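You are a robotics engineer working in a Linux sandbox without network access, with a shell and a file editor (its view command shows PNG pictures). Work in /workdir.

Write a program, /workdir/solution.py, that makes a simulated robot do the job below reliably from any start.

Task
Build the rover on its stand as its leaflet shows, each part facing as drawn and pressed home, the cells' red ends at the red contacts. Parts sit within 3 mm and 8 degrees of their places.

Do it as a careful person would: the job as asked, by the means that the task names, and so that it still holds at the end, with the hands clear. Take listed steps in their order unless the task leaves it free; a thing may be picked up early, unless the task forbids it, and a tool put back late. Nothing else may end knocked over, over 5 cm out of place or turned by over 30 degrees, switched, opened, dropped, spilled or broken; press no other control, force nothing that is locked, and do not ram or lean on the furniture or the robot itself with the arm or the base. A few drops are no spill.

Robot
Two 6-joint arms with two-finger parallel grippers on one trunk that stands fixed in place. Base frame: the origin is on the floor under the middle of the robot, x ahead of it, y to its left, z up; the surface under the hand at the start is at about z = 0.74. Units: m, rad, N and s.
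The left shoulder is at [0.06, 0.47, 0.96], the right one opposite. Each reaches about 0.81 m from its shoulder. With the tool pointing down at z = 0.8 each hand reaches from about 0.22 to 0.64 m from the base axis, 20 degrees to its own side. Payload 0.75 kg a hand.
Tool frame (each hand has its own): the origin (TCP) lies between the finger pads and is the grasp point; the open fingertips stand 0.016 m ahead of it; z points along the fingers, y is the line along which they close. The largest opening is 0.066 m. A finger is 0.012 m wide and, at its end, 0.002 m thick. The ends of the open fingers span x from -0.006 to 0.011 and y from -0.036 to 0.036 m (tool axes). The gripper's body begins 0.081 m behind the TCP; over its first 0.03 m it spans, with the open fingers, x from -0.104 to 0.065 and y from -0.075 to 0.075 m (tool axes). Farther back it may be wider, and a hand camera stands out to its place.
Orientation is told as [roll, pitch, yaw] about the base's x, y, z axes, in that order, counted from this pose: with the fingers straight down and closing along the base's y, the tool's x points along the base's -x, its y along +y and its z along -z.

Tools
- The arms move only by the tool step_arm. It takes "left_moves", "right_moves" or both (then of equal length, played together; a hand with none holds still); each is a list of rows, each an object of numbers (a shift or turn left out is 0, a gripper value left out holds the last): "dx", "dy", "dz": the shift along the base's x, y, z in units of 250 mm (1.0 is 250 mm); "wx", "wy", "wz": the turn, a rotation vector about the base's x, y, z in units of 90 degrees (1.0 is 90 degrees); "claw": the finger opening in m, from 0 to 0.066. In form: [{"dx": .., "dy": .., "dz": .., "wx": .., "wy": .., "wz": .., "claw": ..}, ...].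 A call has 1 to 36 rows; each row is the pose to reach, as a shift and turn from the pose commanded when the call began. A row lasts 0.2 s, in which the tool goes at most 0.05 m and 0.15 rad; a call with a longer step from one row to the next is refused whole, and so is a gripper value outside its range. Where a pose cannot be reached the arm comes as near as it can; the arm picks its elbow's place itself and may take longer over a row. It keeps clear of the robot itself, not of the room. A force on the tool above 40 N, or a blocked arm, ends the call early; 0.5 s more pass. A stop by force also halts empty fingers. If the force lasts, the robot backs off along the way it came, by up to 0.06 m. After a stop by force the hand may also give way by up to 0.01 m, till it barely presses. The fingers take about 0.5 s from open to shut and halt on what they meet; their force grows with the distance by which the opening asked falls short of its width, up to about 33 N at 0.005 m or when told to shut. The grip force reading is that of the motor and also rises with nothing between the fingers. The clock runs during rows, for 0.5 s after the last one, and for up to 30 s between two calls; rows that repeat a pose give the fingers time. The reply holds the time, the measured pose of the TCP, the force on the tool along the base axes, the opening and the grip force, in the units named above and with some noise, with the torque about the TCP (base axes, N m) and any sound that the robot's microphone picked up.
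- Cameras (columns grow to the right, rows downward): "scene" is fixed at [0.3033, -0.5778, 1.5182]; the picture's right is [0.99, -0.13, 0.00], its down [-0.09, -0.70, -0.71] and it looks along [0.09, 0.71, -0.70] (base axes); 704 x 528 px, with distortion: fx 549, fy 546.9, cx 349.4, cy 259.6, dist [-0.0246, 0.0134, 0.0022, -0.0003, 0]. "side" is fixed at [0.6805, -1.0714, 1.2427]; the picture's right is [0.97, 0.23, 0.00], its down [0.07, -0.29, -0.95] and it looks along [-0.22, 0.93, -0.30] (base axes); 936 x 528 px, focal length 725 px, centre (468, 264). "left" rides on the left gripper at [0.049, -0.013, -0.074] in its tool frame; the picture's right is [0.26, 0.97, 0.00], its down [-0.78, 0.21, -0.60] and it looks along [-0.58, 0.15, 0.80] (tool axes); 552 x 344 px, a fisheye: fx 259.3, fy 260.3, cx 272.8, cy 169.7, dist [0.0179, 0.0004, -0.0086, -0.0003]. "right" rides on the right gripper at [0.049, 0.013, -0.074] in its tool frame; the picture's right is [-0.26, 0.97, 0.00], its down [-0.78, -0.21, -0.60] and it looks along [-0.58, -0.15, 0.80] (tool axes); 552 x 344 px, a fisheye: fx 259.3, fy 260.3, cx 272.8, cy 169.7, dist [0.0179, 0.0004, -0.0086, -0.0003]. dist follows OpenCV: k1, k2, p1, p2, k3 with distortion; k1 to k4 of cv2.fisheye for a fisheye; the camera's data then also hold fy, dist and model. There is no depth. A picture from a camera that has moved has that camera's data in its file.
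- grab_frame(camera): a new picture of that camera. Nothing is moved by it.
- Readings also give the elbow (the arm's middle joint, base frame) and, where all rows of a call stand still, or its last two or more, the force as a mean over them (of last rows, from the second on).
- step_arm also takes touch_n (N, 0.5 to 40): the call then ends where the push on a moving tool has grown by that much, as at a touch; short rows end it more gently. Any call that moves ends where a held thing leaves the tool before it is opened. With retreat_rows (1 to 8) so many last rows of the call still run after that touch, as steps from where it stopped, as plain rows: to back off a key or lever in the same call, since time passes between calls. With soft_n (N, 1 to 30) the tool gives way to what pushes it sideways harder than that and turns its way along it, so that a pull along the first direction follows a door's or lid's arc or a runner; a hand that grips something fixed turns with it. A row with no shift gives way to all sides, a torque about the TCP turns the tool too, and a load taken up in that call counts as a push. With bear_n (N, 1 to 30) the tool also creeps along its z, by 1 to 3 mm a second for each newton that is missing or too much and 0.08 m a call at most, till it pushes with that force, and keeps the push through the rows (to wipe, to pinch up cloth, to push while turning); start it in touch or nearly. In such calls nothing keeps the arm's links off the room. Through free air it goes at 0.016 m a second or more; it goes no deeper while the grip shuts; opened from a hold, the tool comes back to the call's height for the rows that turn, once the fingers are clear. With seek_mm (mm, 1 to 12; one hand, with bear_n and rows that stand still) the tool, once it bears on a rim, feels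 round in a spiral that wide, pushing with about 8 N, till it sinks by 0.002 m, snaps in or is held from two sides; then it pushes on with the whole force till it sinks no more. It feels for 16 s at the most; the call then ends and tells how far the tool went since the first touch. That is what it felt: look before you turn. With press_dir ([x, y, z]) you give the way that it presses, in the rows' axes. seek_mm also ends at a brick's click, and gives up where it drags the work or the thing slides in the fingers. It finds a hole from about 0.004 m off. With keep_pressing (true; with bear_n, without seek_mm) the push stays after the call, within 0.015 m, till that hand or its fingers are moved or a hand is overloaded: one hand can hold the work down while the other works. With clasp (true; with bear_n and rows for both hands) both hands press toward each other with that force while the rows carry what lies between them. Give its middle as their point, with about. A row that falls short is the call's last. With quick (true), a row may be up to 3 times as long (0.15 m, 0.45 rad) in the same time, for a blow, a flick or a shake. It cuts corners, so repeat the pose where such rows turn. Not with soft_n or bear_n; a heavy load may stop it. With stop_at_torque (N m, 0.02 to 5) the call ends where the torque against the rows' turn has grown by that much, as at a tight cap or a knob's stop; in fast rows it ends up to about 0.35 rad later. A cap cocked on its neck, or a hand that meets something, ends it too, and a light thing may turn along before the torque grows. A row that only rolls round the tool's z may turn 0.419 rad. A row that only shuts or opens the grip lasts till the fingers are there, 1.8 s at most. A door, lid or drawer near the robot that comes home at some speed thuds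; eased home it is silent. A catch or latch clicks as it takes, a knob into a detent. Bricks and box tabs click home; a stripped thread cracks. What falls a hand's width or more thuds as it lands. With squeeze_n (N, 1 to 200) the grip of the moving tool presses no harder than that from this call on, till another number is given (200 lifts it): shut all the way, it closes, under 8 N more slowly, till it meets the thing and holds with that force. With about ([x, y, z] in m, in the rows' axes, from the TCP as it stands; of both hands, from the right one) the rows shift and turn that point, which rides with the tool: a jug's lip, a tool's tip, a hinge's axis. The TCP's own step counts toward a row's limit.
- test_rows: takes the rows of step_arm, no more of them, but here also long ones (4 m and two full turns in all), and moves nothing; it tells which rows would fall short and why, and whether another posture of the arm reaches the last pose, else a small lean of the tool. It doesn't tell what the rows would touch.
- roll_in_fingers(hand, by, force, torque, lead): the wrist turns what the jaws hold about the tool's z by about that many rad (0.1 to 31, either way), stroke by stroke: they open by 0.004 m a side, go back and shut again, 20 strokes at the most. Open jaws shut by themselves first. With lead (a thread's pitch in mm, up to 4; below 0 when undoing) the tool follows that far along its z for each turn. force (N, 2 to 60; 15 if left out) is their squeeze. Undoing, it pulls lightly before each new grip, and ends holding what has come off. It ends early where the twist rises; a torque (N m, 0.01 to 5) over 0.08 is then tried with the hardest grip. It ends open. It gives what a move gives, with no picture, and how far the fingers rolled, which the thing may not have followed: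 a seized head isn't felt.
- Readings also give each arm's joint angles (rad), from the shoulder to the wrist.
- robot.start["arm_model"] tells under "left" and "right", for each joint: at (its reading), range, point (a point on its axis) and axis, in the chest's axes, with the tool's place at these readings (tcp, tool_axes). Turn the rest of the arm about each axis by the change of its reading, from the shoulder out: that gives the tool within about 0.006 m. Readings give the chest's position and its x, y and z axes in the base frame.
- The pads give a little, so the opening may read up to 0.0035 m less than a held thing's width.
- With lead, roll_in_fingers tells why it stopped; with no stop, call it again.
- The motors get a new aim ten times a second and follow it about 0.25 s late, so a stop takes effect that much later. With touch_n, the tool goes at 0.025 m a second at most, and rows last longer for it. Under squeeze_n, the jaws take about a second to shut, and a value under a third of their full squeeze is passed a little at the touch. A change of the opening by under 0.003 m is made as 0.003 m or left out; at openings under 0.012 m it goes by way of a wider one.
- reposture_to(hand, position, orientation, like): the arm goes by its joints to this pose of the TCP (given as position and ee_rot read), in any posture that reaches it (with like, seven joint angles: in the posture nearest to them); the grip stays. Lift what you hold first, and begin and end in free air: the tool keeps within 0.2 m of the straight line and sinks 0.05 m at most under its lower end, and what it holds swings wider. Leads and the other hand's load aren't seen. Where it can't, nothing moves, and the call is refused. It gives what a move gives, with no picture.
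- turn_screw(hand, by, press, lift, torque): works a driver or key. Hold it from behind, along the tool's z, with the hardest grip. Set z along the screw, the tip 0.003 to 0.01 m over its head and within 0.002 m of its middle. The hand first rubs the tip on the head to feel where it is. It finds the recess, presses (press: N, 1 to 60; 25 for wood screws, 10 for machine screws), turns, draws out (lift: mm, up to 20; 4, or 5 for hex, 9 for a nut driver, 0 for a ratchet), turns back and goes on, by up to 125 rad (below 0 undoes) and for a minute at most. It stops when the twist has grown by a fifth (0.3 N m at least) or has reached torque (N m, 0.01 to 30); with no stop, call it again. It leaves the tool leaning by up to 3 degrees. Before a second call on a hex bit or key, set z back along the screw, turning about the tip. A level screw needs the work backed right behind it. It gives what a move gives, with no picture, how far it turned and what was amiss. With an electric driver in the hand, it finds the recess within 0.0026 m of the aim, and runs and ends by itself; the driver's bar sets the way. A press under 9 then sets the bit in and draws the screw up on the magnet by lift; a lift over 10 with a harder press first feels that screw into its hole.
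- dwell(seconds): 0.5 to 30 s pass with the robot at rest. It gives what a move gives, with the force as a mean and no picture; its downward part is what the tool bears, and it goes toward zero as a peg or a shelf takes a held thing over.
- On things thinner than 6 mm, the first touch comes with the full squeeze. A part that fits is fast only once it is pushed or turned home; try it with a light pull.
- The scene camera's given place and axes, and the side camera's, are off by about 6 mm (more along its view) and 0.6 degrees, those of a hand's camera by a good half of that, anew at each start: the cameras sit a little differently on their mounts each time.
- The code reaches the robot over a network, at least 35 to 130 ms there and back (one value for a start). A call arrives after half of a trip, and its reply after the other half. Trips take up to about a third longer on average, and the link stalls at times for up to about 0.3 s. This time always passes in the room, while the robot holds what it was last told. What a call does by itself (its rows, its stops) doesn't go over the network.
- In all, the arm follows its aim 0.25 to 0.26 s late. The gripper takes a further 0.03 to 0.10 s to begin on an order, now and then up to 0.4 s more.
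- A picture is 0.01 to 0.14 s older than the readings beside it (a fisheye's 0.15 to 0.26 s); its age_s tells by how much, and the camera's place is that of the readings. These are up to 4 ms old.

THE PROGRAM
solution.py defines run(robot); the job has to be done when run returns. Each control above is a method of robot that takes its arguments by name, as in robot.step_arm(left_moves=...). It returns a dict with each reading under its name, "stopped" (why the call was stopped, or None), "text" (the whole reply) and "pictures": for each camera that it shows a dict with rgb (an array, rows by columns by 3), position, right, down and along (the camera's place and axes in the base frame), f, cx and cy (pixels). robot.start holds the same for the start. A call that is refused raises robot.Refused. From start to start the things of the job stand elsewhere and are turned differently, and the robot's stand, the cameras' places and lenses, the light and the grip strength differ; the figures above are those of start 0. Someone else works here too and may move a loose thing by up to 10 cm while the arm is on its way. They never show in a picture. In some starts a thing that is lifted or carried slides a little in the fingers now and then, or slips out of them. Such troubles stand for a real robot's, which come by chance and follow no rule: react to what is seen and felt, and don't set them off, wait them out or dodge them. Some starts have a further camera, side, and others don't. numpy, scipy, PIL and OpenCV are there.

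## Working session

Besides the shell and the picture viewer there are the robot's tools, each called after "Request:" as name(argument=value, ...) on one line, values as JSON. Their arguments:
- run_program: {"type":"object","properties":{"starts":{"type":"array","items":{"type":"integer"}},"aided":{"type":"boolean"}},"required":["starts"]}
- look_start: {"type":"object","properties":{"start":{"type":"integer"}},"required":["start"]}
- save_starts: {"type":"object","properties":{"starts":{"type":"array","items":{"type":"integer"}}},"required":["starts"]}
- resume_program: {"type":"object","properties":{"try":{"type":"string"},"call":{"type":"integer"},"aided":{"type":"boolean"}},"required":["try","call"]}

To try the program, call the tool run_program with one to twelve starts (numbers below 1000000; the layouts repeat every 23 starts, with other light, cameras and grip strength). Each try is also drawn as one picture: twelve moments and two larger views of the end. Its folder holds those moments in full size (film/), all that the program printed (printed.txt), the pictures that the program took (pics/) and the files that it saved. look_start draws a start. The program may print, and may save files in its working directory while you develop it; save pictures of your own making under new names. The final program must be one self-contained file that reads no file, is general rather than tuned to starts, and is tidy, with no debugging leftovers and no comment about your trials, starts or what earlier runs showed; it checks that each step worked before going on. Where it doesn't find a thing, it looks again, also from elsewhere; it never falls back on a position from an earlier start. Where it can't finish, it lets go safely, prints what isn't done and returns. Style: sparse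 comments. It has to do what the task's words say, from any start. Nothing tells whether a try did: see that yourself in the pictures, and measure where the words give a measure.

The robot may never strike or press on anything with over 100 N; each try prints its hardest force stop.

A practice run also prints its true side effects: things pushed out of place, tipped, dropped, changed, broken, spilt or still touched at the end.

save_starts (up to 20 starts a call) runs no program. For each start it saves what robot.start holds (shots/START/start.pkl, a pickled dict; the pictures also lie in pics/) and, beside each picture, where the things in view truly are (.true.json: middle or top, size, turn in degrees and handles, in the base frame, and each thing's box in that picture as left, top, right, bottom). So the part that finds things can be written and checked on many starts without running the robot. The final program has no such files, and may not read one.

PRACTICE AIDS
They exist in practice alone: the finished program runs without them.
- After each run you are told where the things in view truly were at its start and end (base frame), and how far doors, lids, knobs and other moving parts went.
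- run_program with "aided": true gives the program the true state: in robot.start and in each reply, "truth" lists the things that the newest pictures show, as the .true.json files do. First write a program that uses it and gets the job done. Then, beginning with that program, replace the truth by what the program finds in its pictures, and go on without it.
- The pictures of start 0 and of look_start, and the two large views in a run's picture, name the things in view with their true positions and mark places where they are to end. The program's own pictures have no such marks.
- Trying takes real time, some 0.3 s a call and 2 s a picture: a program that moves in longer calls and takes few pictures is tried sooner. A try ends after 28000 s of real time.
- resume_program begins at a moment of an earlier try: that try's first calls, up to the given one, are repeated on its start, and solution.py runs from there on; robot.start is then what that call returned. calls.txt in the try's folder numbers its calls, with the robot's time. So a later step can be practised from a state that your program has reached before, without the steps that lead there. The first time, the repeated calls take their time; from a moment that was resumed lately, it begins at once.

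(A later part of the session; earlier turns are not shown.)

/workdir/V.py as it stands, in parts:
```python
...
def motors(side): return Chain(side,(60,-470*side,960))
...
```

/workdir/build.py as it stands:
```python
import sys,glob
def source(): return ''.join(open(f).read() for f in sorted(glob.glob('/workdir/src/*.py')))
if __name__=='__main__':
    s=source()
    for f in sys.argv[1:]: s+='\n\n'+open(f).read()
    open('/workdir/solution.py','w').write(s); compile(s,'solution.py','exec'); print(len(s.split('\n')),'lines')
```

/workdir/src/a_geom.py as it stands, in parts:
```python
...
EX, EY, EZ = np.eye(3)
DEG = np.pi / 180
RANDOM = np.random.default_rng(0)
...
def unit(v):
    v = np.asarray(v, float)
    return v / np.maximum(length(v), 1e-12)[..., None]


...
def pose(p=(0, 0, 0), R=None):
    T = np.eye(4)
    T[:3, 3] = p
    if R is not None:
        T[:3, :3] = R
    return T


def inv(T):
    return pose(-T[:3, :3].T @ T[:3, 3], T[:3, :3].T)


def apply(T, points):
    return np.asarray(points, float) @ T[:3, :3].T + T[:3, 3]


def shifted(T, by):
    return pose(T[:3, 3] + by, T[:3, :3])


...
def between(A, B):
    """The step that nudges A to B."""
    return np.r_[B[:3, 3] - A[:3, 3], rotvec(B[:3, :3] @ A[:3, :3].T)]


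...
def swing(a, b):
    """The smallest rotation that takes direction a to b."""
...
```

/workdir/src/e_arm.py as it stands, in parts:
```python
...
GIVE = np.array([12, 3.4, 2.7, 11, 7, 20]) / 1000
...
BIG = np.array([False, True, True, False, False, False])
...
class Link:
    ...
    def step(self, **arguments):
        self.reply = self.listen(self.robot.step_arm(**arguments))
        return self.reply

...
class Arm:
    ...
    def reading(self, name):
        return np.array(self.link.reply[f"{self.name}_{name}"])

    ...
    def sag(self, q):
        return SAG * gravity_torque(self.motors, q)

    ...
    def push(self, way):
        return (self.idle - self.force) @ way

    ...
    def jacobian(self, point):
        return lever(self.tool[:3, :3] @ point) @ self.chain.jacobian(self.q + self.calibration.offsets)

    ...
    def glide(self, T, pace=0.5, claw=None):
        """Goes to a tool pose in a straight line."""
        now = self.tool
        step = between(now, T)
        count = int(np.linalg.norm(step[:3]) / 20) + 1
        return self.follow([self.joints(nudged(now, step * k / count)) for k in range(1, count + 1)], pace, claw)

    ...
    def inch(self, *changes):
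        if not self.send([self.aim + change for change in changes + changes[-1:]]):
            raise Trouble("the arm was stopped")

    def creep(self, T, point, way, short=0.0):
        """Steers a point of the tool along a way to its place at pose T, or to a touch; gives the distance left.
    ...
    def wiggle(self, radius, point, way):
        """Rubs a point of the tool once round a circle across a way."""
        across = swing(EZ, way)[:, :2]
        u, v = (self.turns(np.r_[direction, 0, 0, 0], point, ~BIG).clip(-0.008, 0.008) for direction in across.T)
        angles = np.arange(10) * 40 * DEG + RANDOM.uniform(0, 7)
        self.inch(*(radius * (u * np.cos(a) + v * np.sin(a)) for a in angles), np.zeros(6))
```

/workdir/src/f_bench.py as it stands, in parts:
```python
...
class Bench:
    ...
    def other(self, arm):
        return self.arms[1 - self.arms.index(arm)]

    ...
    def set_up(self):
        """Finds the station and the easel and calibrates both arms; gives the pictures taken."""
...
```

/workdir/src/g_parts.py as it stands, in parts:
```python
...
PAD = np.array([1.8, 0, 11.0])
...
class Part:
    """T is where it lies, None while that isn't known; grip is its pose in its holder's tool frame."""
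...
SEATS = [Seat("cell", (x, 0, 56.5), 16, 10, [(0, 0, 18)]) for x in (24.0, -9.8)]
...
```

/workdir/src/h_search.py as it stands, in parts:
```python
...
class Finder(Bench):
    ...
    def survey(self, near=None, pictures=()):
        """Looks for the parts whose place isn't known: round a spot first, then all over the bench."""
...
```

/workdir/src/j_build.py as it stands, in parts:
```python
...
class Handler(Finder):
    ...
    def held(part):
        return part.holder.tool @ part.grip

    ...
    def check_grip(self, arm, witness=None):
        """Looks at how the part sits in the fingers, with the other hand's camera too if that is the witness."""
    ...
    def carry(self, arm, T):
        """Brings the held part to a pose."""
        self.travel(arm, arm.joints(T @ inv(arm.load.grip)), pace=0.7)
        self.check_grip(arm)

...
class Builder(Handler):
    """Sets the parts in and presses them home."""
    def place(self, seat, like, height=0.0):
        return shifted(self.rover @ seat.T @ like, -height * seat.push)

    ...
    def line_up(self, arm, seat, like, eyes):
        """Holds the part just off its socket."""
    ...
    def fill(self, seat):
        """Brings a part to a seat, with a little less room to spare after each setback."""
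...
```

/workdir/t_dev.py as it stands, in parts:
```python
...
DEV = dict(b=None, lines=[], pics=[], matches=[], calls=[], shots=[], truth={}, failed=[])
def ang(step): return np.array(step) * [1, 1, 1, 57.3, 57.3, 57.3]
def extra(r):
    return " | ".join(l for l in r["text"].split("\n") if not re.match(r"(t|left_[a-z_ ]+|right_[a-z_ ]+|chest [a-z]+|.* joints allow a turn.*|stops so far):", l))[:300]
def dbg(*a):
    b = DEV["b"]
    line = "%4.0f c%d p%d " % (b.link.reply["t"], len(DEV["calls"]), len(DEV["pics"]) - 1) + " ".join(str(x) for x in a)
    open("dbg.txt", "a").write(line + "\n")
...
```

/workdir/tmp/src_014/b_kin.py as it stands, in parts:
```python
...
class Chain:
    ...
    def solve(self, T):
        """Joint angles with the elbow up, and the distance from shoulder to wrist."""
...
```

```bash
cd /workdir && cat src/d_vis.py
```

```text
# ---------------------------------------------------------------- pictures

class Picture:
    """A camera picture; T is the camera's pose in whatever frame the caller works in."""

    def __init__(self, data):
        self.rgb = data["rgb"]
        self.focal = np.array([data["f"], data.get("fy", data["f"])])
        self.centre = np.array([data["cx"], data["cy"]])
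        self.dist = np.array(data.get("dist", np.zeros(5)), float)
        self.fisheye = data.get("model") == "fisheye"
        u, _, v = np.linalg.svd(np.array([data["right"], data["down"], data["along"]]).T)
        self.T = pose(np.array(data["position"]) * 1000, u @ v)
        self.size = np.array(self.rgb.shape[1::-1])
        self.smooth = cv2.GaussianBlur(self.rgb.astype(np.float32), (0, 0), 0.6)
        self.grey = np.array([125, 120, 125], np.float32)
        self.bodies, self.hands, self.layers, self.sighted = [], [], {}, False

    def posed(self, T, bodies):
        """The same picture with its camera's pose and the bodies known to be in it."""
        other = copy.copy(self)
        for cached in ("backdrop", "clues"):
            vars(other).pop(cached, None)
        other.T, other.bodies = T, bodies
        if T is not self.T:
            other.layers = {}
            other.balance()
        return other

    def balance(self):
        """Takes the white balance from where the mat should show."""
        points = np.array([(x, y, 0) for x in range(-180, 401, 20) for y in range(-380, 381, 20)], float)
        points = points[self.inside(self.project(points), 10)]
        colour = cast(self.bodies, self.T[:3, 3], unit(points - self.T[:3, 3]))[1]
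        points = points[colour == COLOUR_NAMES.index("mat")]
        if len(points) >= 25:
            self.grey = np.median(sample(self.smooth, self.project(points)), 0)

    def backdrop(self):
        """Depth and colour of the known bodies at each pixel."""
        u, v = np.meshgrid(*(np.arange(0.5, n, 2) for n in self.size))
        pixels, rays = np.c_[u.ravel(), v.ravel()], None
        depth, colour = np.where(self.inside(pixels, 1), np.float32(5000), 0), np.full(u.size, -1, np.int8)
        for shape, T in self.bodies:
            if (shape, T.tobytes()) not in self.layers:
                rays = self.rays(pixels) if rays is None else rays
                d, c, _, body = cast([(shape, T)], self.T[:3, 3], rays)
                self.layers[shape, T.tobytes()] = np.flatnonzero(body == 0), d[body == 0].astype(np.float32), c[body == 0].astype(np.int8)
            index, d, c = self.layers[shape, T.tobytes()]
            nearer = d < depth[index]
            depth[index[nearer]], colour[index[nearer]] = d[nearer], c[nearer]
        return [x.reshape(u.shape).repeat(2, 0).repeat(2, 1)[:self.size[1], :self.size[0]] for x in (depth, colour)]

    def clues(self):
        return Clues(self, self.T[:3, 3] + self.T[:3, 2], 1000)

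    def hint(self, colours):
        """Where the picture shows these colours, or without any, edges, that nothing known explains."""
        known = cv2.erode(np.uint8(~np.isin(self.backdrop[1], (-1, COLOUR_NAMES.index("paper")))), np.ones((7, 7))) > 0
        if colours:
            return np.max([self.clues.favour(COLOUR_NAMES.index(c)) for c in colours], 0).clip(0) * known
        edges = np.linalg.norm(cv2.GaussianBlur(self.clues.edges, (0, 0), 1.5), axis=2)
        plain = (self.clues.favour(COLOUR_NAMES.index("grey")) > -0.7) & known
        return cv2.GaussianBlur((edges - 0.15).clip(0) * plain, (0, 0), 3)

    def tones(self, rgb):
        """Brightness and two hue coordinates, measured against the mat."""
        x = rgb / self.grey
        mean = x.mean(-1)
        return np.stack([np.log(mean + 0.12), (x[..., 0] - x[..., 1]) / (mean + 0.25),
                         ((x[..., 0] + x[..., 1]) / 2 - x[..., 2]) / (mean + 0.25)], -1)

    def project(self, points):
        x, y, z = ((np.atleast_2d(points) - self.T[:3, 3]) @ self.T[:3, :3]).T
        d = self.dist
        if self.fisheye:
            r = np.maximum(np.hypot(x, y), 1e-9)
            a = np.minimum(np.arctan2(r, z), 1.6)
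            s = a * (1 + a * a * (d[0] + a * a * (d[1] + a * a * (d[2] + a * a * d[3])))) / r
            s = np.where(a < 1.3, s, 3 / r)
            return np.c_[x * s, y * s] * self.focal + self.centre
        x, y = np.clip(np.array([x, y]) / np.maximum(z, 1e-3), -1.5, 1.5)
        r2 = x * x + y * y
        s = 1 + r2 * (d[0] + r2 * (d[1] + r2 * d[4]))
        return np.c_[x * s + 2 * d[2] * x * y + d[3] * (r2 + 2 * x * x),
                     y * s + 2 * d[3] * x * y + d[2] * (r2 + 2 * y * y)] * self.focal + self.centre

    def rays(self, pixels):
        x, y = ((np.atleast_2d(pixels) - self.centre) / self.focal).T
        d = self.dist
        if self.fisheye:
            r = np.maximum(np.hypot(x, y), 1e-9)
            a = r
            for _ in range(5):
                a = r / (1 + a * a * (d[0] + a * a * (d[1] + a * a * (d[2] + a * a * d[3]))))
            return np.c_[x * np.sin(a) / r, y * np.sin(a) / r, np.cos(a)] @ self.T[:3, :3].T
        u, v = x, y
        for _ in range(5):
            r2 = u * u + v * v
            s = 1 + r2 * (d[0] + r2 * (d[1] + r2 * d[4]))
            u, v = ((x - 2 * d[2] * u * v - d[3] * (r2 + 2 * u * u)) / s,
                    (y - 2 * d[3] * u * v - d[2] * (r2 + 2 * v * v)) / s)
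        return unit(np.c_[u, v, np.ones_like(u)]) @ self.T[:3, :3].T

    def inside(self, pixels, margin=3):
        ok = ((pixels >= margin) & (pixels <= self.size - 1 - margin)).all(-1)
        if self.fisheye:
            ok &= np.linalg.norm(pixels - self.centre, axis=-1) < 0.485 * self.size[0] - margin
        return ok

    def on_plane(self, pixels, z):
        rays = self.rays(pixels)
        return self.T[:3, 3] + rays * ((z - self.T[2, 3]) / np.minimum(rays[:, 2], -1e-3))[:, None]


def likeness(tones, colours):
    """How well each row of tones suits that row's colour, from 0 to 1."""
    z = (tones - TONE_MEANS[colours][:, None]) @ TONE_SCALES[colours]
    return 1 / (1 + ((z * z) @ (1 / 9, 1 / 14, 1 / 24)) ** 2)


def density(tones, colour):
    z = (tones - TONE_MEANS[colour].astype(np.float32)) @ TONE_SCALES[colour].astype(np.float32)
    x = 1 / (1 + np.einsum("...i,...i->...", z, z) / 5)
    return (x * x) ** 2 * np.float32(np.linalg.det(TONE_SCALES[colour]))


def sample(image, pixels):
    flat = pixels.reshape(-1, 2).astype(np.float32)
    padded = np.resize(flat, (len(flat) // 512 + 1, 512, 2))
    values = cv2.remap(image, padded, None, cv2.INTER_LINEAR, borderMode=cv2.BORDER_REPLICATE)
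    return values.reshape(-1, *image.shape[2:])[:len(flat)].reshape(*pixels.shape[:-1], *image.shape[2:])


class Outline:
    """The edge points of a body that a picture should show, with their matches in it."""

    def __init__(self, picture, shape, T, others=(), gap=3.0):
        self.picture = picture
        eye = picture.T[:3, 3]
        local = shape.points - apply(inv(T), eye)
        facing = (shape.normals * local[:, None]).sum(2) < 0
        reach = np.linalg.norm(local, axis=1)
        index = np.flatnonzero((shape.sharp | (facing[:, 0] != facing[:, 1]))
                               & (shape.lot * gap < shape.spacing * picture.focal[0] / reach))
        X = apply(T, shape.points[index])
        pixels = picture.project(X)
        along = picture.project(X + 0.1 * shape.tangents[index] @ T[:3, :3].T) - pixels
        keep = picture.inside(pixels) & (np.linalg.norm(along, axis=1) * reach[index] > 0.03 * picture.focal[0])
        index, pixels, across = index[keep], pixels[keep], unit(along[keep])[:, ::-1] * (1, -1)
        probes = pixels + np.array([-0.12, 0.12, -1.8, 1.8])[:, None, None] * across
        hits = cast([(shape, T), *others], eye, picture.rays(probes.reshape(-1, 2)))
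        depth, colour, normal, body = (h.reshape(4, len(index), *h.shape[1:]) for h in hits)
        depth = np.minimum(depth, 1e5)
        step = np.abs(depth[0] - depth[1]) > 1.5 + reach[index] * 0.005
        keep = ((np.abs(depth[:2].min(0) - reach[index]) < 0.5 + reach[index] * 0.006)
                & ((colour[0] != colour[1]) | step | ((normal[0] * normal[1]).sum(1) < 0.75))
                & ~(colour == COLOUR_NAMES.index("blind")).any(0))
        clean = [(colour[k] == colour[k + 2]) & (((normal[k] * normal[k + 2]).sum(1) > 0.5) | (body[k] < 0)) for k in (0, 1)]
        self.index, self.pixels, self.across = index[keep], pixels[keep], across[keep]
        self.points = shape.points[self.index]
        self.sides = colour[:2, keep].T
        self.upward = normal[:2, keep, 2].T
        self.clean = (clean[0] & clean[1])[keep]

    def match(self, width):
        """Looks across each edge point for the likeliest colour steps."""
        pace = 0.5 if width <= 4 else 1.0
        offsets = np.arange(-width - 3, width + 3.01, pace)
        grid = self.pixels[:, None] + offsets[None, :, None] * self.across[:, None]
        along = (self.across[:, ::-1] * (1, -1))[:, None]
        profile = sum(sample(self.picture.smooth, grid + k * along) for k in (-1.2, 0, 1.2)) / 3
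        k = int(1 / pace)
        slope = np.zeros_like(profile)
        slope[:, k:-k] = profile[:, 2 * k:] - profile[:, :-2 * k]
        size = np.linalg.norm(slope, axis=2)
        before, after = np.roll(size, 1, 1), np.roll(size, -1, 1)
        peak = (size > before) & (size >= after) & (np.abs(offsets) <= width)
        fine = offsets + pace * 0.5 * (before - after) / np.minimum(before + after - 2 * size, -1e-6)
        score = peak * self.plausible(profile, size, 2 * k)
        best = np.argsort(-score, 1)[:, :5]
        self.offsets, self.scores = np.take_along_axis(fine, best, 1), np.take_along_axis(score, best, 1)
        self.offsets[self.scores <= 0] = 0
        self.scores *= np.where(self.clean, 1, 0.3)[:, None]
        return self

    def plausible(self, profile, size, k):
        tones = self.picture.tones(profile)
        near, far = np.roll(tones, k, 1), np.roll(tones, -k, 1)
        a, b = self.sides.T
        fits = []
        for own, other, here in ((a, b, near), (b, a, far)):
            known = likeness(here, own)
            rival = likeness(here, other)
            fits.append(np.where((own < 0)[:, None], 0.8 - 0.7 * rival, known / np.maximum(known + 0.5 * rival * (own != other)[:, None], 0.7)))
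        return fits[0] * fits[1] * np.where(a == b, 0.4, 1.5)[:, None] * size ** 2 / (size ** 2 + 12 ** 2)

    def linear(self, T):
        """Where the points lie across their edges at pose T, and how that changes with a nudge."""
        X = apply(T, self.points)
        pixels = self.picture.project(X)
        gradient = np.stack([((self.picture.project(X + 0.01 * e) - pixels) * self.across).sum(1) * 100
                             for e in (EX, EY, EZ)], 1)
        return ((pixels - self.pixels) * self.across).sum(1), np.c_[gradient, np.cross(X - T[:3, 3], gradient)]

    def assign(self, now, sigma):
        """Weight and residual of each point, its matches weighed by how near they lie."""
        gaps = self.offsets - now[:, None]
        w = self.scores * np.exp(-0.5 * (gaps / sigma) ** 2)
        total = w.sum(1)
        return total / (total + 0.15), (w * gaps).sum(1) / (total + 1e-9)


def belief(shift, turn, R=np.eye(3)):
    """Information matrix for standard errors in mm and degrees along the axes R."""
    blocks = [R @ np.diag(1 / np.broadcast_to(s, 3) ** 2.0) @ R.T for s in (np.array(shift), np.array(turn) * DEG)]
    return np.block([[blocks[0], np.zeros((3, 3))], [np.zeros((3, 3)), blocks[1]]])


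def trust(picture, shape, T, slack):
    """How firmly one picture can fix a body's pose: far less along the line of sight than across it."""
    if not slack:
        return belief(0.02, 0.01)
    sight, M = apply(T, shape.middle) - picture.T[:3, 3], lever(T[:3, :3] @ shape.middle)
    return M.T @ belief((slack, slack, 0.025 * length(sight)), 1, swing(EZ, sight)) @ M


def fit_edges(shape, T, views, prior, widths=(8, 4, 2), anchor=None, gap=3.0, slack=0.0, rim=False):
    """Fits a body's pose to (picture, other bodies) views; gives the pose, its information and the outlines.

    slack is how many mm each view may be off across its line of sight; with rim only clear silhouette edges count."""
    anchor = T if anchor is None else anchor
    ties = [trust(picture, shape, T, slack) for picture, _ in views]
    own = [T] * len(views)
    for width in widths:
        outlines = [Outline(p, shape, A, others, gap).match(width) for (p, others), A in zip(views, own)]
        for o in outlines if rim else ():
            o.scores *= (o.sides[:, :1] != o.sides[:, 1:]) * (o.scores > 0.3)
        lines = [o.linear(A) for o, A in zip(outlines, own)]
        offsets, steps = [between(T, A) for A in own], [np.zeros(6)] * len(views)
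        held = prior @ between(T, anchor)
        for sigma in np.geomspace(width * 0.6, max(width * 0.15, 0.45), 8):
            info, pull, terms = np.zeros((6, 6)), held, []
            for outline, (now, J), offset, step, tie in zip(outlines, lines, offsets, steps, ties):
                w, r = outline.assign(now + J @ step, sigma)
                w = w / (1.0 + sigma ** 2)
                H = (J.T * w) @ J
                b, G = J.T @ (w * r) + H @ step, np.linalg.inv(H + tie)
                info, pull = info + tie @ G @ H, pull + tie @ G @ (b + H @ offset)
                terms.append((G, b - tie @ offset))
            common = np.linalg.solve(info + prior, pull)
            steps = [G @ (b + tie @ common) for (G, b), tie in zip(terms, ties)]
        T, own = nudged(T, common), [nudged(A, step) for A, step in zip(own, steps)]
        for outline, (now, J), step in zip(outlines, lines, steps):
            outline.weights, outline.residuals = outline.assign(now + J @ step, 0.7)
    return T, (info + info.T) / 2, outlines


# ---------------------------------------------------------------- pose search

def sphere_points(n):
    z, a = 1 - (np.arange(n) + 0.5) * 2 / n, np.arange(n) * 2.399963
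    return np.c_[np.sqrt(1 - z * z) * np.cos(a), np.sqrt(1 - z * z) * np.sin(a), z]


class Looks:
    """Samples of a shape's faces and edges as they show from each of many directions."""

    DIRECTIONS, FACES, EDGES = sphere_points(200), 80, 60

    def __init__(self, shape):
        n = len(self.DIRECTIONS)
        self.shape, self.ready = shape, np.zeros(n, bool)
        self.points = np.zeros((n, self.FACES + 2 * self.EDGES, 3), np.float32)
        self.colours, self.area, self.length = np.zeros((n, self.FACES), int), np.zeros(n), np.zeros(n)
        self.usual_area, self.usual_length = 1.5 * shape.half @ np.roll(shape.half, 1), 5 * shape.half.sum()

    def index(self, directions):
        index = (directions @ self.DIRECTIONS.T).argmax(1)
        for k in np.unique(index[~self.ready[index]]):
            self.draw(k)
        return index

    def draw(self, k):
        shape, R = self.shape, swing(EZ, self.DIRECTIONS[k])
        eye = shape.middle + R[:, 2] * (120 + 3 * shape.radius)
        flat = (shape.vertices - shape.middle) @ R[:, :2]
        low, size = flat.min(0), np.ptp(flat, axis=0)
        lattice = (np.arange(600)[:, None] * (0.754878, 0.569840)) % 1
        rays = unit(shape.middle + (low + lattice * size) @ R[:, :2].T - eye)
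        depth, which, _ = shape.cast(eye, rays)
        hit = np.flatnonzero(which >= 0)
        faces = np.resize(hit, self.FACES)
        to = shape.points - eye
        facing = (shape.normals * to[:, None]).sum(2) < 0
        weight = np.where(facing[:, 0] != facing[:, 1], 1, 0.5 * (shape.sharp & facing[:, 0]))
        weight = weight * np.linalg.norm(np.cross(shape.tangents, R[:, 2]), axis=1)
        edges = np.flatnonzero(shape.lot < weight)
        edges = edges[shape.cast(eye, unit(to[edges]))[0] > np.linalg.norm(to[edges], axis=1) - 0.5]
        self.area[k], self.length[k] = size.prod() * len(hit) / 600, len(edges) * shape.spacing
        edges = edges[np.linspace(0, len(edges) - 1, self.EDGES).astype(int)]
        self.points[k] = np.vstack([eye + rays[faces] * depth[faces, None], shape.points[edges],
                                    shape.points[edges] + 0.5 * shape.tangents[edges]])
        self.colours[k], self.ready[k] = shape.colours[which[faces]], True


class Clues:
    """What speaks for a body near a spot in a picture: colours and edges that the known bodies don't explain."""

    def __init__(self, picture, spot, radius):
        self.picture, self.maps = picture, {}
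        self.scale = picture.focal[0] / np.linalg.norm(spot - picture.T[:3, 3])
        centre, half = picture.project(spot)[0], 1.3 * radius * self.scale + 8
        self.low = np.clip(centre - half, 0, picture.size - 8).astype(int)
        self.high = np.clip(centre + half, self.low + 8, picture.size).astype(int)
        window = np.s_[self.low[1]:self.high[1], self.low[0]:self.high[0]]
        self.depth, known = (x[window] for x in picture.backdrop)
        self.rgb = picture.smooth[window]
        self.tones = picture.tones(self.rgb)
        self.usual = 0.02
        for colour, name in enumerate(COLOUR_NAMES):
            here = cv2.blur((known == colour).astype(np.float32), (5, 5))
            self.usual = self.usual + (np.minimum(2 * here, 1) * 0.6 + (0.1 if name == "mat" else 0.01)) * density(self.tones, colour)
        gx, gy = (cv2.Sobel(self.rgb, -1, *d, scale=1 / 8) for d in ((1, 0), (0, 1)))
        xx, yy, xy = (gx * gx).sum(2), (gy * gy).sum(2), (gx * gy).sum(2)
        floor = 6 + 6 * np.percentile(xx + yy, 35)
        drawn = cv2.morphologyEx(known.astype(np.uint8), cv2.MORPH_GRADIENT, np.ones((5, 5))) > 0
        self.edges = np.stack([yy - xx, -2 * xy], -1) * (np.where(drawn, np.float32(0.3), 1) / (xx + yy + floor))[..., None]

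    def favour(self, colour):
        p = density(self.tones, colour)
        return (p - self.usual) / (p + self.usual)

    def blurred(self, colours, blur):
        if (colours, blur) not in self.maps:
            maps = np.dstack([self.favour(c) for c in colours] + [self.edges * np.float32(np.hypot(1, blur / 2))])
            self.maps[colours, blur] = cv2.GaussianBlur(maps, (0, 0), blur)
        return self.maps[colours, blur]

    def scores(self, looks, Ts, spread):
        """Colour and edge support for each pose, about 1 at best; spread is the poses' error in mm."""
        colours = np.unique(looks.shape.colours)
        maps = self.blurred(tuple(colours), 2.0 ** np.clip(np.round(np.log2(0.5 * spread * self.scale)), -1, 3))
        eye, R, p = self.picture.T[:3, 3], Ts[:, :3, :3], Ts[:, :3, 3]
        index = looks.index(np.einsum("hji,hj->hi", R, eye - p) - looks.shape.middle)
        points = looks.points[index] @ R.transpose(0, 2, 1) + p[:, None]
        pixels = self.picture.project(points.reshape(-1, 3)).reshape(len(Ts), -1, 2) - self.low
        n, m = looks.FACES, looks.FACES + looks.EDGES
        at = np.clip(pixels[:, :m] + 0.5, 0, self.high - self.low - 1)
        u, v = at.astype(int).transpose(2, 0, 1)
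        shown = (length(at - pixels[:, :m]) < 2) & (self.depth[v, u] > length(points[:, :m] - eye) - 3 - spread)
        faces = maps[v[:, :n], u[:, :n], np.searchsorted(colours, looks.colours[index])]
        dx, dy = unit(pixels[:, m:] - pixels[:, n:m]).transpose(2, 0, 1)
        edges = maps[v[:, n:], u[:, n:], -2] * (dx * dx - dy * dy) + maps[v[:, n:], u[:, n:], -1] * 2 * dx * dy
        return ((faces * shown[:, :n]).mean(1) * looks.area[index] / looks.usual_area,
                ((edges - 0.15) * shown[:, n:]).mean(1) * looks.length[index] / looks.usual_length)


def jittered(Ts, centre, shift, turn, copies):
    """Copies of each pose, moved at random about a point of the body; the first copy stays."""
    size = RANDOM.uniform(0.3, 1, (len(Ts), copies, 2, 1)) * (RANDOM.random((len(Ts), copies, 2, 1)) < 0.8)
    size[:, 0] = 0
    steps = RANDOM.normal(size=(len(Ts), copies, 2, 3)) * size
    R = Rotation.from_rotvec((steps[:, :, 1] * turn).reshape(-1, 3)).as_matrix().reshape(len(Ts), copies, 3, 3) @ Ts[:, None, :3, :3]
    return poses((Ts[:, :3, :3] @ centre + Ts[:, :3, 3])[:, None] + steps[:, :, 0] * shift - R @ centre, R)


def anneal(score, Ts, centre, shifts, turns, copies=24):
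    """Lets each pose climb score(poses, spread) in ever smaller random steps; the best comes first."""
    for shift, turn in zip(shifts, turns):
        tried = jittered(Ts, centre, shift, turn * DEG, copies)
        scores = score(tried.reshape(-1, 4, 4), np.max(shift)).reshape(len(Ts), copies)
        Ts = tried[np.arange(len(Ts)), scores.argmax(1)]
    order = np.argsort(-scores.max(1))
    return Ts[order], scores.max(1)[order]
```

```bash
cd /workdir && cp -r src tmp/src_016 && cat > t_fuse.py <<'E'
def torques(arm):
    J = arm.motors.jacobian(arm.q)
    return -(arm.force @ J[:3] / 1000 + arm.reading("torque") @ J[3:])
def lean(arm, rest, force, point, way, rub=0.0):
    J = arm.jacobian(point)[:3] / 1000
    change = GIVE * (force * way @ J + BIG * rest - torques(arm))
    across = swing(EZ, way)[:, :2]
    circle = [GIVE * (rub * across @ (np.cos(a), np.sin(a)) @ J) for a in np.arange(12) * 40 * DEG + RANDOM.uniform(0, 7)] if rub else []
    arm.inch(change / 2, change, *(change + c for c in circle), change)
def builtin(arm, way, n, **k):
    d = unit((arm.motors.jacobian(arm.q) @ np.linalg.solve(arm.jacobian(PAD), np.r_[way, 0, 0, 0]))[:3])
    r = arm.link.step(**{arm.name + "_moves": [dict(dx=0)] * n}, press_dir=d.tolist(), **k)
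    q = arm.q; arm.aim = q - arm.sag(q) + np.array([13.8, 4.2, 3.3, 14, 7.6, 30]) / 1000 * torques(arm)
    dbg("     builtin", r["stopped"], extra(r))
class Done(Exception): pass
def experiment(self, arm, seat, like):
    part, snaps, eyes = arm.load, self.link.snaps, []
    self.carry(arm, self.place(seat, like, seat.depth + 25))
    offs = [(0, 0), (1, 0), (-1, 0), (0, 1), (0, -1), (0, 0)]
    def truth():
        t = [t for t in DEV["pics"][-1]["truth"] + DEV["pics"][-2]["truth"] if "fuse" in t["name"]]
        return (np.array(t[0]["centre"]) * 1000, t[0]["yaw"], t[0]["tilt"]) if t else None
    def seen():
        grip, likeness = part.grip, part.likeness
        self.check_grip(arm, self.other(arm)); e = ang(between(self.place(seat, like) @ pose(part.kind.tip), self.held(part) @ pose(part.kind.tip)))
        part.grip, part.likeness = grip, likeness
        return e
    for k, (how, off) in enumerate([(h, o) for pair in ("BA", "DC") for o in offs for h in pair]):
        self.line_up(arm, seat, like, eyes)
        point, T0 = apply(part.grip, part.kind.tip), self.place(seat, like) @ inv(part.grip)
        T = shifted(T0, np.r_[off, 0])
        def state(tag): dbg("X", k, how, off, tag, apply(arm.tool, point) - apply(T0, point), "push %.1f" % arm.push(-EZ), arm.force, torques(arm) * 10); return (apply(arm.tool, point) - apply(T0, point))[2]
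        try:
            arm.creep(shifted(T, 10 * EZ), point, -EZ); rest = torques(arm)
            arm.creep(T, point, -EZ, seat.depth)
            left = state("touch"); dbg("X   seen", seen(), truth())
            if how == "A":
                for radius in (1.5, 3.0):
                    if left > 4.3: arm.wiggle(radius, point, -EZ); arm.creep(T, point, -EZ, seat.depth); left = state("wiggle")
            if how == "B":
                for force, rub in ((6, 0), (7, 0), (7, 1.5), (7, 2.5), (8, 3.5)):
                    if left > 4.3: lean(arm, rest, force, point, -EZ, rub); left = state("lean %.1f" % rub)
            if how == "C" and left > 4.3: builtin(arm, -EZ, 3, bear_n=4, seek_mm=3); left = state("seek")
            if how == "D" and left > 4.3: builtin(arm, -EZ, 15, bear_n=5, soft_n=1); left = state("soft")
            dbg("X   END", how, off, "%.1f" % left, seen(), truth())
            if self.link.snaps > snaps: break
            lean(arm, 0 * rest, 0, point, -EZ); state("eased")
        except Trouble as t: dbg("X !", t)
        if self.link.snaps > snaps: break
        arm.glide(shifted(arm.tool, 12 * EZ), 0.1)
    raise Done()
Builder.insert = experiment
def _run(robot):
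    builder = Builder(robot, [Part(seat.name) for seat in SEATS])
    builder.survey(pictures=builder.set_up())
    builder.fill(SEATS[2])
E
python build.py t_dev.py t_fuse.py && cat > tmp/mem.sh <<'E'
#!/bin/bash
for i in $(seq 1 ${1:-200}); do echo $(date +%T) $(free -m | awk '/Mem/{print $3}') $(ps -eo rss,comm --sort=-rss | head -13 | tail -12 | awk '{printf "%d ", $1/1024}'); sleep 5; done > /workdir/tmp/mem.txt
E
chmod +x tmp/mem.sh; (setsid tmp/mem.sh 300 >/dev/null 2>&1 &); sleep 1
```

```text
2591 lines
```

Request:
run_program(starts=[1,22,14,7,17,11,2], aided=true)

```text
start 1: the program ran to its end; ended at 259 s after 151 calls; force stops 0; side effects: rv fuse is still touched; picture: runs/017_start1/film.png
truly, at the start (base frame, m): rover wheel middle [0.555, 0.289, 0.771], turned 0.0 degrees; rover wheel middle [0.555, 0.243, 0.771], turned 0.0 degrees; rover wheel middle [0.555, 0.197, 0.771], turned 0.0 degrees; rover wheel middle [0.555, 0.151, 0.771], turned 0.0 degrees; rover cell middle [0.347, 0.14, 0.753], turned -90.0 degrees; rover cell middle [0.387, 0.14, 0.753], turned -90.0 degrees; rover computer middle [0.447, 0.237, 0.755], turned 137.0 degrees; rover heat sink middle [0.366, 0.308, 0.748], turned 55.0 degrees; motor board middle [0.477, -0.089, 0.752], turned -152.0 degrees; rover fuse middle [0.449, 0.083, 0.743], turned -91.0 degrees; rover lamp middle [0.617, -0.002, 0.752], turned 134.0 degrees; rover lamp middle [0.584, -0.427, 0.752], turned -130.0 degrees; laser scanner middle [0.372, -0.117, 0.758], turned 22.0 degrees; camera mast middle [0.642, 0.092, 0.749], turned -12.0 degrees; range sensor middle [0.676, -0.232, 0.747], turned 15.0 degrees; rover bumper middle [0.445, -0.424, 0.75], turned -34.0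 degrees
truly, at the end (base frame, m): rover wheel middle [0.555, 0.289, 0.771], turned 0.0 degrees; rover wheel middle [0.555, 0.243, 0.771], turned 0.0 degrees; rover wheel middle [0.555, 0.197, 0.771], turned 0.0 degrees; rover wheel middle [0.555, 0.151, 0.771], turned 0.0 degrees; rover cell middle [0.347, 0.14, 0.753], turned -90.0 degrees; rover cell middle [0.387, 0.14, 0.753], turned -90.0 degrees; rover computer middle [0.447, 0.237, 0.755], turned 137.0 degrees; rover heat sink middle [0.366, 0.308, 0.748], turned 55.0 degrees; motor board middle [0.477, -0.089, 0.752], turned -152.0 degrees; rover fuse middle [0.527, -0.05, 0.806], turned -91.0 degrees; rover lamp middle [0.617, -0.002, 0.752], turned 134.0 degrees; rover lamp middle [0.584, -0.427, 0.752], turned -130.0 degrees; laser scanner middle [0.372, -0.117, 0.758], turned 22.0 degrees; camera mast middle [0.642, 0.092, 0.749], turned -12.0 degrees; range sensor middle [0.676, -0.232, 0.747], turned 15.0 degrees; rover bumper middle [0.445, -0.424, 0.75], turned -34.0 degrees
Traceback (most recent call last):
  File "solution.py", line 2528, in run
    try: _run(Spy(robot))
         ~~~~^^^^^^^^^^^^
  File "solution.py", line 2590, in _run
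    builder.fill(SEATS[2])
    ~~~~~~~~~~~~^^^^^^^^^^
  File "solution.py", line 2496, in _go_on
    try: _fill(self, seat)
         ~~~~~^^^^^^^^^^^^
  File "solution.py", line 2435, in fill
    (self.forward if part.holder else self.take)(part, seat)
    ~~~~~~~~~~~~~~~~~~~~~~~~~~~~~~~~~~~~~~~~~~~~^^^^^^^^^^^^
  File "solution.py", line 2407, in forward
    action(arm, *arguments)
    ~~~~~~^^^^^^^^^^^^^^^^^
  File "solution.py", line 2585, in experiment
    raise Done()
<run_path>.Done

t 258 cpu 40 pics 39 calls 151 seated 0 []

start 22: the program ran to its end; ended at 909 s after 625 calls; force stops 0; side effects: rv fuse is still touched; picture: runs/017_start22/film.png
truly, at the start (base frame, m): rover wheel middle [0.555, 0.289, 0.771], turned 0.0 degrees; rover wheel middle [0.555, 0.243, 0.771], turned 0.0 degrees; rover wheel middle [0.555, 0.197, 0.771], turned 0.0 degrees; rover wheel middle [0.555, 0.151, 0.771], turned 0.0 degrees; rover cell middle [0.347, 0.14, 0.753], turned -90.0 degrees; rover cell middle [0.387, 0.14, 0.753], turned -90.0 degrees; rover computer middle [0.308, 0.324, 0.748], turned -161.0 degrees; rover heat sink middle [0.635, -0.042, 0.748], turned -162.0 degrees; motor board middle [0.611, -0.294, 0.752], turned -99.0 degrees; rover fuse middle [0.551, -0.451, 0.743], turned 146.0 degrees; rover lamp middle [0.643, -0.35, 0.752], turned 10.0 degrees; rover lamp middle [0.53, -0.403, 0.752], turned -72.0 degrees; laser scanner middle [0.382, -0.114, 0.758], turned -52.0 degrees; camera mast middle [0.347, -0.285, 0.749], turned -73.0 degrees; range sensor middle [0.366, -0.37, 0.747], turned -157.0 degrees; rover bumper middle [0.304, -0.055, 0.75], turned 95.0 degrees
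truly, at the end (base frame, m): rover wheel middle [0.555, 0.289, 0.771], turned 0.0 degrees; rover wheel middle [0.555, 0.243, 0.771], turned 0.0 degrees; rover wheel middle [0.555, 0.197, 0.771], turned 0.0 degrees; rover wheel middle [0.555, 0.151, 0.771], turned 0.0 degrees; rover cell middle [0.347, 0.14, 0.753], turned -90.0 degrees; rover cell middle [0.387, 0.14, 0.753], turned -90.0 degrees; rover computer middle [0.308, 0.324, 0.748], turned -161.0 degrees; rover heat sink middle [0.635, -0.042, 0.748], turned -162.0 degrees; motor board middle [0.611, -0.294, 0.752], turned -99.0 degrees; rover fuse middle [0.529, -0.039, 0.83], turned -88.0 degrees; rover lamp middle [0.643, -0.35, 0.752], turned 10.0 degrees; rover lamp middle [0.53, -0.403, 0.752], turned -72.0 degrees; laser scanner middle [0.382, -0.114, 0.758], turned -52.0 degrees; camera mast middle [0.347, -0.285, 0.749], turned -73.0 degrees; range sensor middle [0.366, -0.37, 0.747], turned -157.0 degrees; rover bumper middle [0.304, -0.055, 0.75], turned 95.0 degrees
Traceback (most recent call last):
  File "solution.py", line 2528, in run
    try: _run(Spy(robot))
         ~~~~^^^^^^^^^^^^
  File "solution.py", line 2590, in _run
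    builder.fill(SEATS[2])
    ~~~~~~~~~~~~^^^^^^^^^^
  File "solution.py", line 2496, in _go_on
    try: _fill(self, seat)
         ~~~~~^^^^^^^^^^^^
  File "solution.py", line 2435, in fill
    (self.forward if part.holder else self.take)(part, seat)
    ~~~~~~~~~~~~~~~~~~~~~~~~~~~~~~~~~~~~~~~~~~~~^^^^^^^^^^^^
  File "solution.py", line 2407, in forward
    action(arm, *arguments)
    ~~~~~~^^^^^^^^^^^^^^^^^
  File "solution.py", line 2585, in experiment
    raise Done()
<run_path>.Done

t 909 cpu 101 pics 183 calls 625 seated 0 []

start 14: the program ran to its end; ended at 1047 s after 712 calls; force stops 0; side effects: rv fuse is still touched; picture: runs/017_start14/film.png
truly, at the start (base frame, m): rover wheel middle [0.555, 0.289, 0.771], turned 0.0 degrees; rover wheel middle [0.555, 0.243, 0.771], turned 0.0 degrees; rover wheel middle [0.555, 0.197, 0.771], turned 0.0 degrees; rover wheel middle [0.555, 0.151, 0.771], turned 0.0 degrees; rover cell middle [0.347, 0.14, 0.753], turned -90.0 degrees; rover cell middle [0.387, 0.14, 0.753], turned -90.0 degrees; rover computer middle [0.338, 0.261, 0.755], turned 63.0 degrees; rover heat sink middle [0.312, -0.036, 0.748], turned -52.0 degrees; motor board middle [0.407, -0.095, 0.752], turned -95.0 degrees; rover fuse middle [0.653, -0.137, 0.743], turned 78.0 degrees; rover lamp middle [0.629, -0.063, 0.752], turned 11.0 degrees; rover lamp middle [0.28, -0.156, 0.752], turned -115.0 degrees; laser scanner middle [0.341, -0.325, 0.758], turned 122.0 degrees; camera mast middle [0.437, -0.365, 0.751], turned -73.0 degrees; range sensor middle [0.493, -0.139, 0.747], turned 76.0 degrees; rover bumper middle [0.496, -0.239, 0.753], turned 34.0 degrees
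truly, at the end (base frame, m): rover wheel middle [0.555, 0.289, 0.771], turned 0.0 degrees; rover wheel middle [0.555, 0.243, 0.771], turned 0.0 degrees; rover wheel middle [0.555, 0.197, 0.771], turned 0.0 degrees; rover wheel middle [0.555, 0.151, 0.771], turned 0.0 degrees; rover cell middle [0.347, 0.14, 0.753], turned -90.0 degrees; rover cell middle [0.387, 0.14, 0.753], turned -90.0 degrees; rover computer middle [0.338, 0.261, 0.755], turned 63.0 degrees; rover heat sink middle [0.312, -0.036, 0.748], turned -52.0 degrees; motor board middle [0.407, -0.095, 0.752], turned -95.0 degrees; rover fuse middle [0.534, -0.043, 0.824], turned -89.0 degrees; rover lamp middle [0.629, -0.063, 0.752], turned 11.0 degrees; rover lamp middle [0.28, -0.156, 0.752], turned -115.0 degrees; laser scanner middle [0.341, -0.325, 0.758], turned 122.0 degrees; camera mast middle [0.437, -0.365, 0.751], turned -73.0 degrees; range sensor middle [0.493, -0.139, 0.747], turned 76.0 degrees; rover bumper middle [0.496, -0.239, 0.753], turned 34.0 degrees
Traceback (most recent call last):
  File "solution.py", line 2528, in run
    try: _run(Spy(robot))
         ~~~~^^^^^^^^^^^^
  File "solution.py", line 2590, in _run
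    builder.fill(SEATS[2])
    ~~~~~~~~~~~~^^^^^^^^^^
  File "solution.py", line 2496, in _go_on
    try: _fill(self, seat)
         ~~~~~^^^^^^^^^^^^
  File "solution.py", line 2435, in fill
    (self.forward if part.holder else self.take)(part, seat)
    ~~~~~~~~~~~~~~~~~~~~~~~~~~~~~~~~~~~~~~~~~~~~^^^^^^^^^^^^
  File "solution.py", line 2407, in forward
    action(arm, *arguments)
    ~~~~~~^^^^^^^^^^^^^^^^^
  File "solution.py", line 2585, in experiment
    raise Done()
<run_path>.Done

t 1047 cpu 131 pics 232 calls 712 seated 0 []

start 7: the program ran to its end; ended at 954 s after 684 calls; force stops 1, the hardest at 40 N; side effects: rv fuse is still touched; picture: runs/017_start7/film.png
truly, at the start (base frame, m): rover wheel middle [0.555, 0.239, 0.771], turned 0.0 degrees; rover wheel middle [0.555, 0.193, 0.771], turned 0.0 degrees; rover wheel middle [0.555, 0.147, 0.771], turned 0.0 degrees; rover wheel middle [0.555, 0.101, 0.771], turned 0.0 degrees; rover cell middle [0.347, 0.09, 0.753], turned -90.0 degrees; rover cell middle [0.387, 0.09, 0.753], turned -90.0 degrees; rover computer middle [0.46, 0.282, 0.748], turned 155.0 degrees; rover heat sink middle [0.316, -0.038, 0.748], turned 28.0 degrees; motor board middle [0.303, -0.42, 0.752], turned 98.0 degrees; rover fuse middle [0.51, -0.199, 0.743], turned -111.0 degrees; rover lamp middle [0.36, 0.012, 0.752], turned -176.0 degrees; rover lamp middle [0.679, -0.365, 0.752], turned 144.0 degrees; laser scanner middle [0.389, -0.289, 0.757], turned -155.0 degrees; camera mast middle [0.691, -0.296, 0.749], turned 100.0 degrees; range sensor middle [0.3, -0.358, 0.747], turned -36.0 degrees; rover bumper middle [0.301, -0.265, 0.75], turned -102.0 degrees
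truly, at the end (base frame, m): rover wheel middle [0.555, 0.239, 0.771], turned 0.0 degrees; rover wheel middle [0.555, 0.193, 0.771], turned 0.0 degrees; rover wheel middle [0.555, 0.147, 0.771], turned 0.0 degrees; rover wheel middle [0.555, 0.101, 0.771], turned 0.0 degrees; rover cell middle [0.347, 0.09, 0.753], turned -90.0 degrees; rover cell middle [0.387, 0.09, 0.753], turned -90.0 degrees; rover computer middle [0.46, 0.282, 0.748], turned 155.0 degrees; rover heat sink middle [0.316, -0.038, 0.748], turned 28.0 degrees; motor board middle [0.303, -0.42, 0.752], turned 98.0 degrees; rover fuse middle [0.53, -0.101, 0.823], turned -85.0 degrees; rover lamp middle [0.36, 0.012, 0.752], turned -176.0 degrees; rover lamp middle [0.679, -0.365, 0.752], turned 144.0 degrees; laser scanner middle [0.389, -0.289, 0.757], turned -155.0 degrees; camera mast middle [0.691, -0.296, 0.749], turned 100.0 degrees; range sensor middle [0.3, -0.358, 0.747], turned -36.0 degrees; rover bumper middle [0.301, -0.265, 0.75], turned -102.0 degrees
Traceback (most recent call last):
  File "solution.py", line 2528, in run
    try: _run(Spy(robot))
         ~~~~^^^^^^^^^^^^
  File "solution.py", line 2590, in _run
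    builder.fill(SEATS[2])
    ~~~~~~~~~~~~^^^^^^^^^^
  File "solution.py", line 2496, in _go_on
    try: _fill(self, seat)
         ~~~~~^^^^^^^^^^^^
  File "solution.py", line 2435, in fill
    (self.forward if part.holder else self.take)(part, seat)
    ~~~~~~~~~~~~~~~~~~~~~~~~~~~~~~~~~~~~~~~~~~~~^^^^^^^^^^^^
  File "solution.py", line 2407, in forward
    action(arm, *arguments)
    ~~~~~~^^^^^^^^^^^^^^^^^
  File "solution.py", line 2585, in experiment
    raise Done()
<run_path>.Done

t 954 cpu 110 pics 215 calls 684 seated 0 []

start 17: the program ran to its end; ended at 294 s after 184 calls; force stops 0; side effects: rv fuse is still touched; picture: runs/017_start17/film.png
truly, at the start (base frame, m): rover wheel middle [0.555, 0.339, 0.771], turned 0.0 degrees; rover wheel middle [0.555, 0.293, 0.771], turned 0.0 degrees; rover wheel middle [0.555, 0.247, 0.771], turned 0.0 degrees; rover wheel middle [0.555, 0.201, 0.771], turned 0.0 degrees; rover cell middle [0.347, 0.19, 0.753], turned -90.0 degrees; rover cell middle [0.387, 0.19, 0.753], turned -90.0 degrees; rover computer middle [0.458, 0.395, 0.748], turned 39.0 degrees; rover heat sink middle [0.388, 0.105, 0.748], turned 128.0 degrees; motor board middle [0.741, -0.23, 0.752], turned 127.0 degrees; rover fuse middle [0.594, 0.123, 0.743], turned 38.0 degrees; rover lamp middle [0.519, -0.236, 0.752], turned 123.0 degrees; rover lamp middle [0.394, -0.076, 0.752], turned 45.0 degrees; laser scanner middle [0.544, -0.139, 0.762], turned -22.0 degrees; camera mast middle [0.37, -0.185, 0.756], turned 109.0 degrees; range sensor middle [0.661, -0.27, 0.747], turned -50.0 degrees; rover bumper middle [0.291, -0.026, 0.75], turned 118.0 degrees
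truly, at the end (base frame, m): rover wheel middle [0.555, 0.339, 0.771], turned 0.0 degrees; rover wheel middle [0.555, 0.293, 0.771], turned 0.0 degrees; rover wheel middle [0.555, 0.247, 0.771], turned 0.0 degrees; rover wheel middle [0.555, 0.201, 0.771], turned 0.0 degrees; rover cell middle [0.347, 0.19, 0.753], turned -90.0 degrees; rover cell middle [0.387, 0.19, 0.753], turned -90.0 degrees; rover computer middle [0.458, 0.395, 0.748], turned 39.0 degrees; rover heat sink middle [0.388, 0.105, 0.748], turned 128.0 degrees; motor board middle [0.741, -0.23, 0.752], turned 127.0 degrees; rover fuse middle [0.527, 0.001, 0.806], turned -92.0 degrees; rover lamp middle [0.519, -0.236, 0.752], turned 123.0 degrees; rover lamp middle [0.394, -0.076, 0.752], turned 45.0 degrees; laser scanner middle [0.544, -0.139, 0.762], turned -22.0 degrees; camera mast middle [0.37, -0.185, 0.756], turned 109.0 degrees; range sensor middle [0.661, -0.27, 0.747], turned -50.0 degrees; rover bumper middle [0.291, -0.026, 0.75], turned 118.0 degrees
Traceback (most recent call last):
  File "solution.py", line 2528, in run
    try: _run(Spy(robot))
         ~~~~^^^^^^^^^^^^
  File "solution.py", line 2590, in _run
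    builder.fill(SEATS[2])
    ~~~~~~~~~~~~^^^^^^^^^^
  File "solution.py", line 2496, in _go_on
    try: _fill(self, seat)
         ~~~~~^^^^^^^^^^^^
  File "solution.py", line 2435, in fill
    (self.forward if part.holder else self.take)(part, seat)
    ~~~~~~~~~~~~~~~~~~~~~~~~~~~~~~~~~~~~~~~~~~~~^^^^^^^^^^^^
  File "solution.py", line 2407, in forward
    action(arm, *arguments)
    ~~~~~~^^^^^^^^^^^^^^^^^
  File "solution.py", line 2585, in experiment
    raise Done()
<run_path>.Done

t 294 cpu 41 pics 52 calls 184 seated 0 []

start 11: the program ran to its end; ended at 299 s after 156 calls; force stops 0; side effects: none; picture: runs/017_start11/film.png
truly, at the start (base frame, m): rover wheel middle [0.555, 0.289, 0.771], turned 0.0 degrees; rover wheel middle [0.555, 0.243, 0.771], turned 0.0 degrees; rover wheel middle [0.555, 0.197, 0.771], turned 0.0 degrees; rover wheel middle [0.555, 0.151, 0.771], turned 0.0 degrees; rover cell middle [0.347, 0.14, 0.753], turned -90.0 degrees; rover cell middle [0.387, 0.14, 0.753], turned -90.0 degrees; rover computer middle [0.464, 0.189, 0.748], turned 113.0 degrees; rover heat sink middle [0.513, 0.088, 0.748], turned -96.0 degrees; motor board middle [0.45, 0.075, 0.752], turned 76.0 degrees; rover fuse middle [0.592, -0.358, 0.746], turned 80.0 degrees; rover lamp middle [0.628, -0.203, 0.752], turned 160.0 degrees; rover lamp middle [0.405, -0.13, 0.752], turned -153.0 degrees; laser scanner middle [0.354, -0.125, 0.758], turned -71.0 degrees; camera mast middle [0.438, -0.443, 0.749], turned -146.0 degrees; range sensor middle [0.386, -0.192, 0.747], turned -165.0 degrees; rover bumper middle [0.321, -0.326, 0.75], turned 18.0 degrees
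truly, at the end (base frame, m): rover wheel middle [0.555, 0.289, 0.771], turned 0.0 degrees; rover wheel middle [0.555, 0.243, 0.771], turned 0.0 degrees; rover wheel middle [0.555, 0.197, 0.771], turned 0.0 degrees; rover wheel middle [0.555, 0.151, 0.771], turned 0.0 degrees; rover cell middle [0.347, 0.14, 0.753], turned -90.0 degrees; rover cell middle [0.387, 0.14, 0.753], turned -90.0 degrees; rover computer middle [0.464, 0.189, 0.748], turned 113.0 degrees; rover heat sink middle [0.513, 0.088, 0.748], turned -96.0 degrees; motor board middle [0.45, 0.075, 0.752], turned 76.0 degrees; rover fuse middle [-0.076, -0.148, 0.049], turned -1.0 degrees; rover lamp middle [0.628, -0.203, 0.752], turned 160.0 degrees; rover lamp middle [0.405, -0.13, 0.752], turned -153.0 degrees; laser scanner middle [0.354, -0.125, 0.758], turned -71.0 degrees; camera mast middle [0.438, -0.443, 0.749], turned -146.0 degrees; range sensor middle [0.386, -0.19, 0.747], turned -165.0 degrees; rover bumper middle [0.321, -0.326, 0.75], turned 18.0 degrees
t 299 cpu 52 pics 64 calls 156 seated 0 ['fuse']

start 2: the program ran to its end; ended at 1054 s after 693 calls; force stops 0; side effects: rv chassis is still touched; rv fuse is still touched; picture: runs/017_start2/film.png
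truly, at the start (base frame, m): rover wheel middle [0.555, 0.339, 0.771], turned 0.0 degrees; rover wheel middle [0.555, 0.293, 0.771], turned 0.0 degrees; rover wheel middle [0.555, 0.247, 0.771], turned 0.0 degrees; rover wheel middle [0.555, 0.201, 0.771], turned 0.0 degrees; rover cell middle [0.347, 0.19, 0.753], turned -90.0 degrees; rover cell middle [0.387, 0.19, 0.753], turned -90.0 degrees; rover computer middle [0.456, 0.139, 0.748], turned -177.0 degrees; rover heat sink middle [0.472, -0.058, 0.748], turned -48.0 degrees; motor board middle [0.629, 0.06, 0.752], turned 99.0 degrees; rover fuse middle [0.315, 0.102, 0.743], turned 165.0 degrees; rover lamp middle [0.402, -0.066, 0.752], turned -23.0 degrees; rover lamp middle [0.525, -0.359, 0.752], turned 115.0 degrees; laser scanner middle [0.293, -0.184, 0.758], turned 16.0 degrees; camera mast middle [0.419, -0.253, 0.751], turned -92.0 degrees; range sensor middle [0.598, -0.146, 0.757], turned 160.0 degrees; rover bumper middle [0.391, -0.341, 0.75], turned -31.0 degrees
truly, at the end (base frame, m): rover wheel middle [0.555, 0.339, 0.771], turned 0.0 degrees; rover wheel middle [0.555, 0.293, 0.771], turned 0.0 degrees; rover wheel middle [0.555, 0.247, 0.771], turned 0.0 degrees; rover wheel middle [0.555, 0.201, 0.771], turned 0.0 degrees; rover cell middle [0.347, 0.19, 0.753], turned -90.0 degrees; rover cell middle [0.387, 0.19, 0.753], turned -90.0 degrees; rover computer middle [0.456, 0.139, 0.748], turned -177.0 degrees; rover heat sink middle [0.472, -0.058, 0.748], turned -48.0 degrees; motor board middle [0.629, 0.06, 0.752], turned 99.0 degrees; rover fuse middle [0.527, 0.007, 0.832], turned -87.0 degrees; rover lamp middle [0.402, -0.066, 0.752], turned -23.0 degrees; rover lamp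 middle [0.525, -0.359, 0.752], turned 115.0 degrees; laser scanner middle [0.293, -0.184, 0.758], turned 16.0 degrees; camera mast middle [0.419, -0.253, 0.751], turned -92.0 degrees; range sensor middle [0.598, -0.146, 0.757], turned 160.0 degrees; rover bumper middle [0.391, -0.341, 0.75], turned -31.0 degrees
Traceback (most recent call last):
  File "solution.py", line 2528, in run
    try: _run(Spy(robot))
         ~~~~^^^^^^^^^^^^
  File "solution.py", line 2590, in _run
    builder.fill(SEATS[2])
    ~~~~~~~~~~~~^^^^^^^^^^
  File "solution.py", line 2496, in _go_on
    try: _fill(self, seat)
         ~~~~~^^^^^^^^^^^^
  File "solution.py", line 2435, in fill
    (self.forward if part.holder else self.take)(part, seat)
    ~~~~~~~~~~~~~~~~~~~~~~~~~~~~~~~~~~~~~~~~~~~~^^^^^^^^^^^^
  File "solution.py", line 2407, in forward
    action(arm, *arguments)
    ~~~~~~^^^^^^^^^^^^^^^^^
  File "solution.py", line 2585, in experiment
    raise Done()
<run_path>.Done

t 1054 cpu 125 pics 224 calls 693 seated 0 []
```

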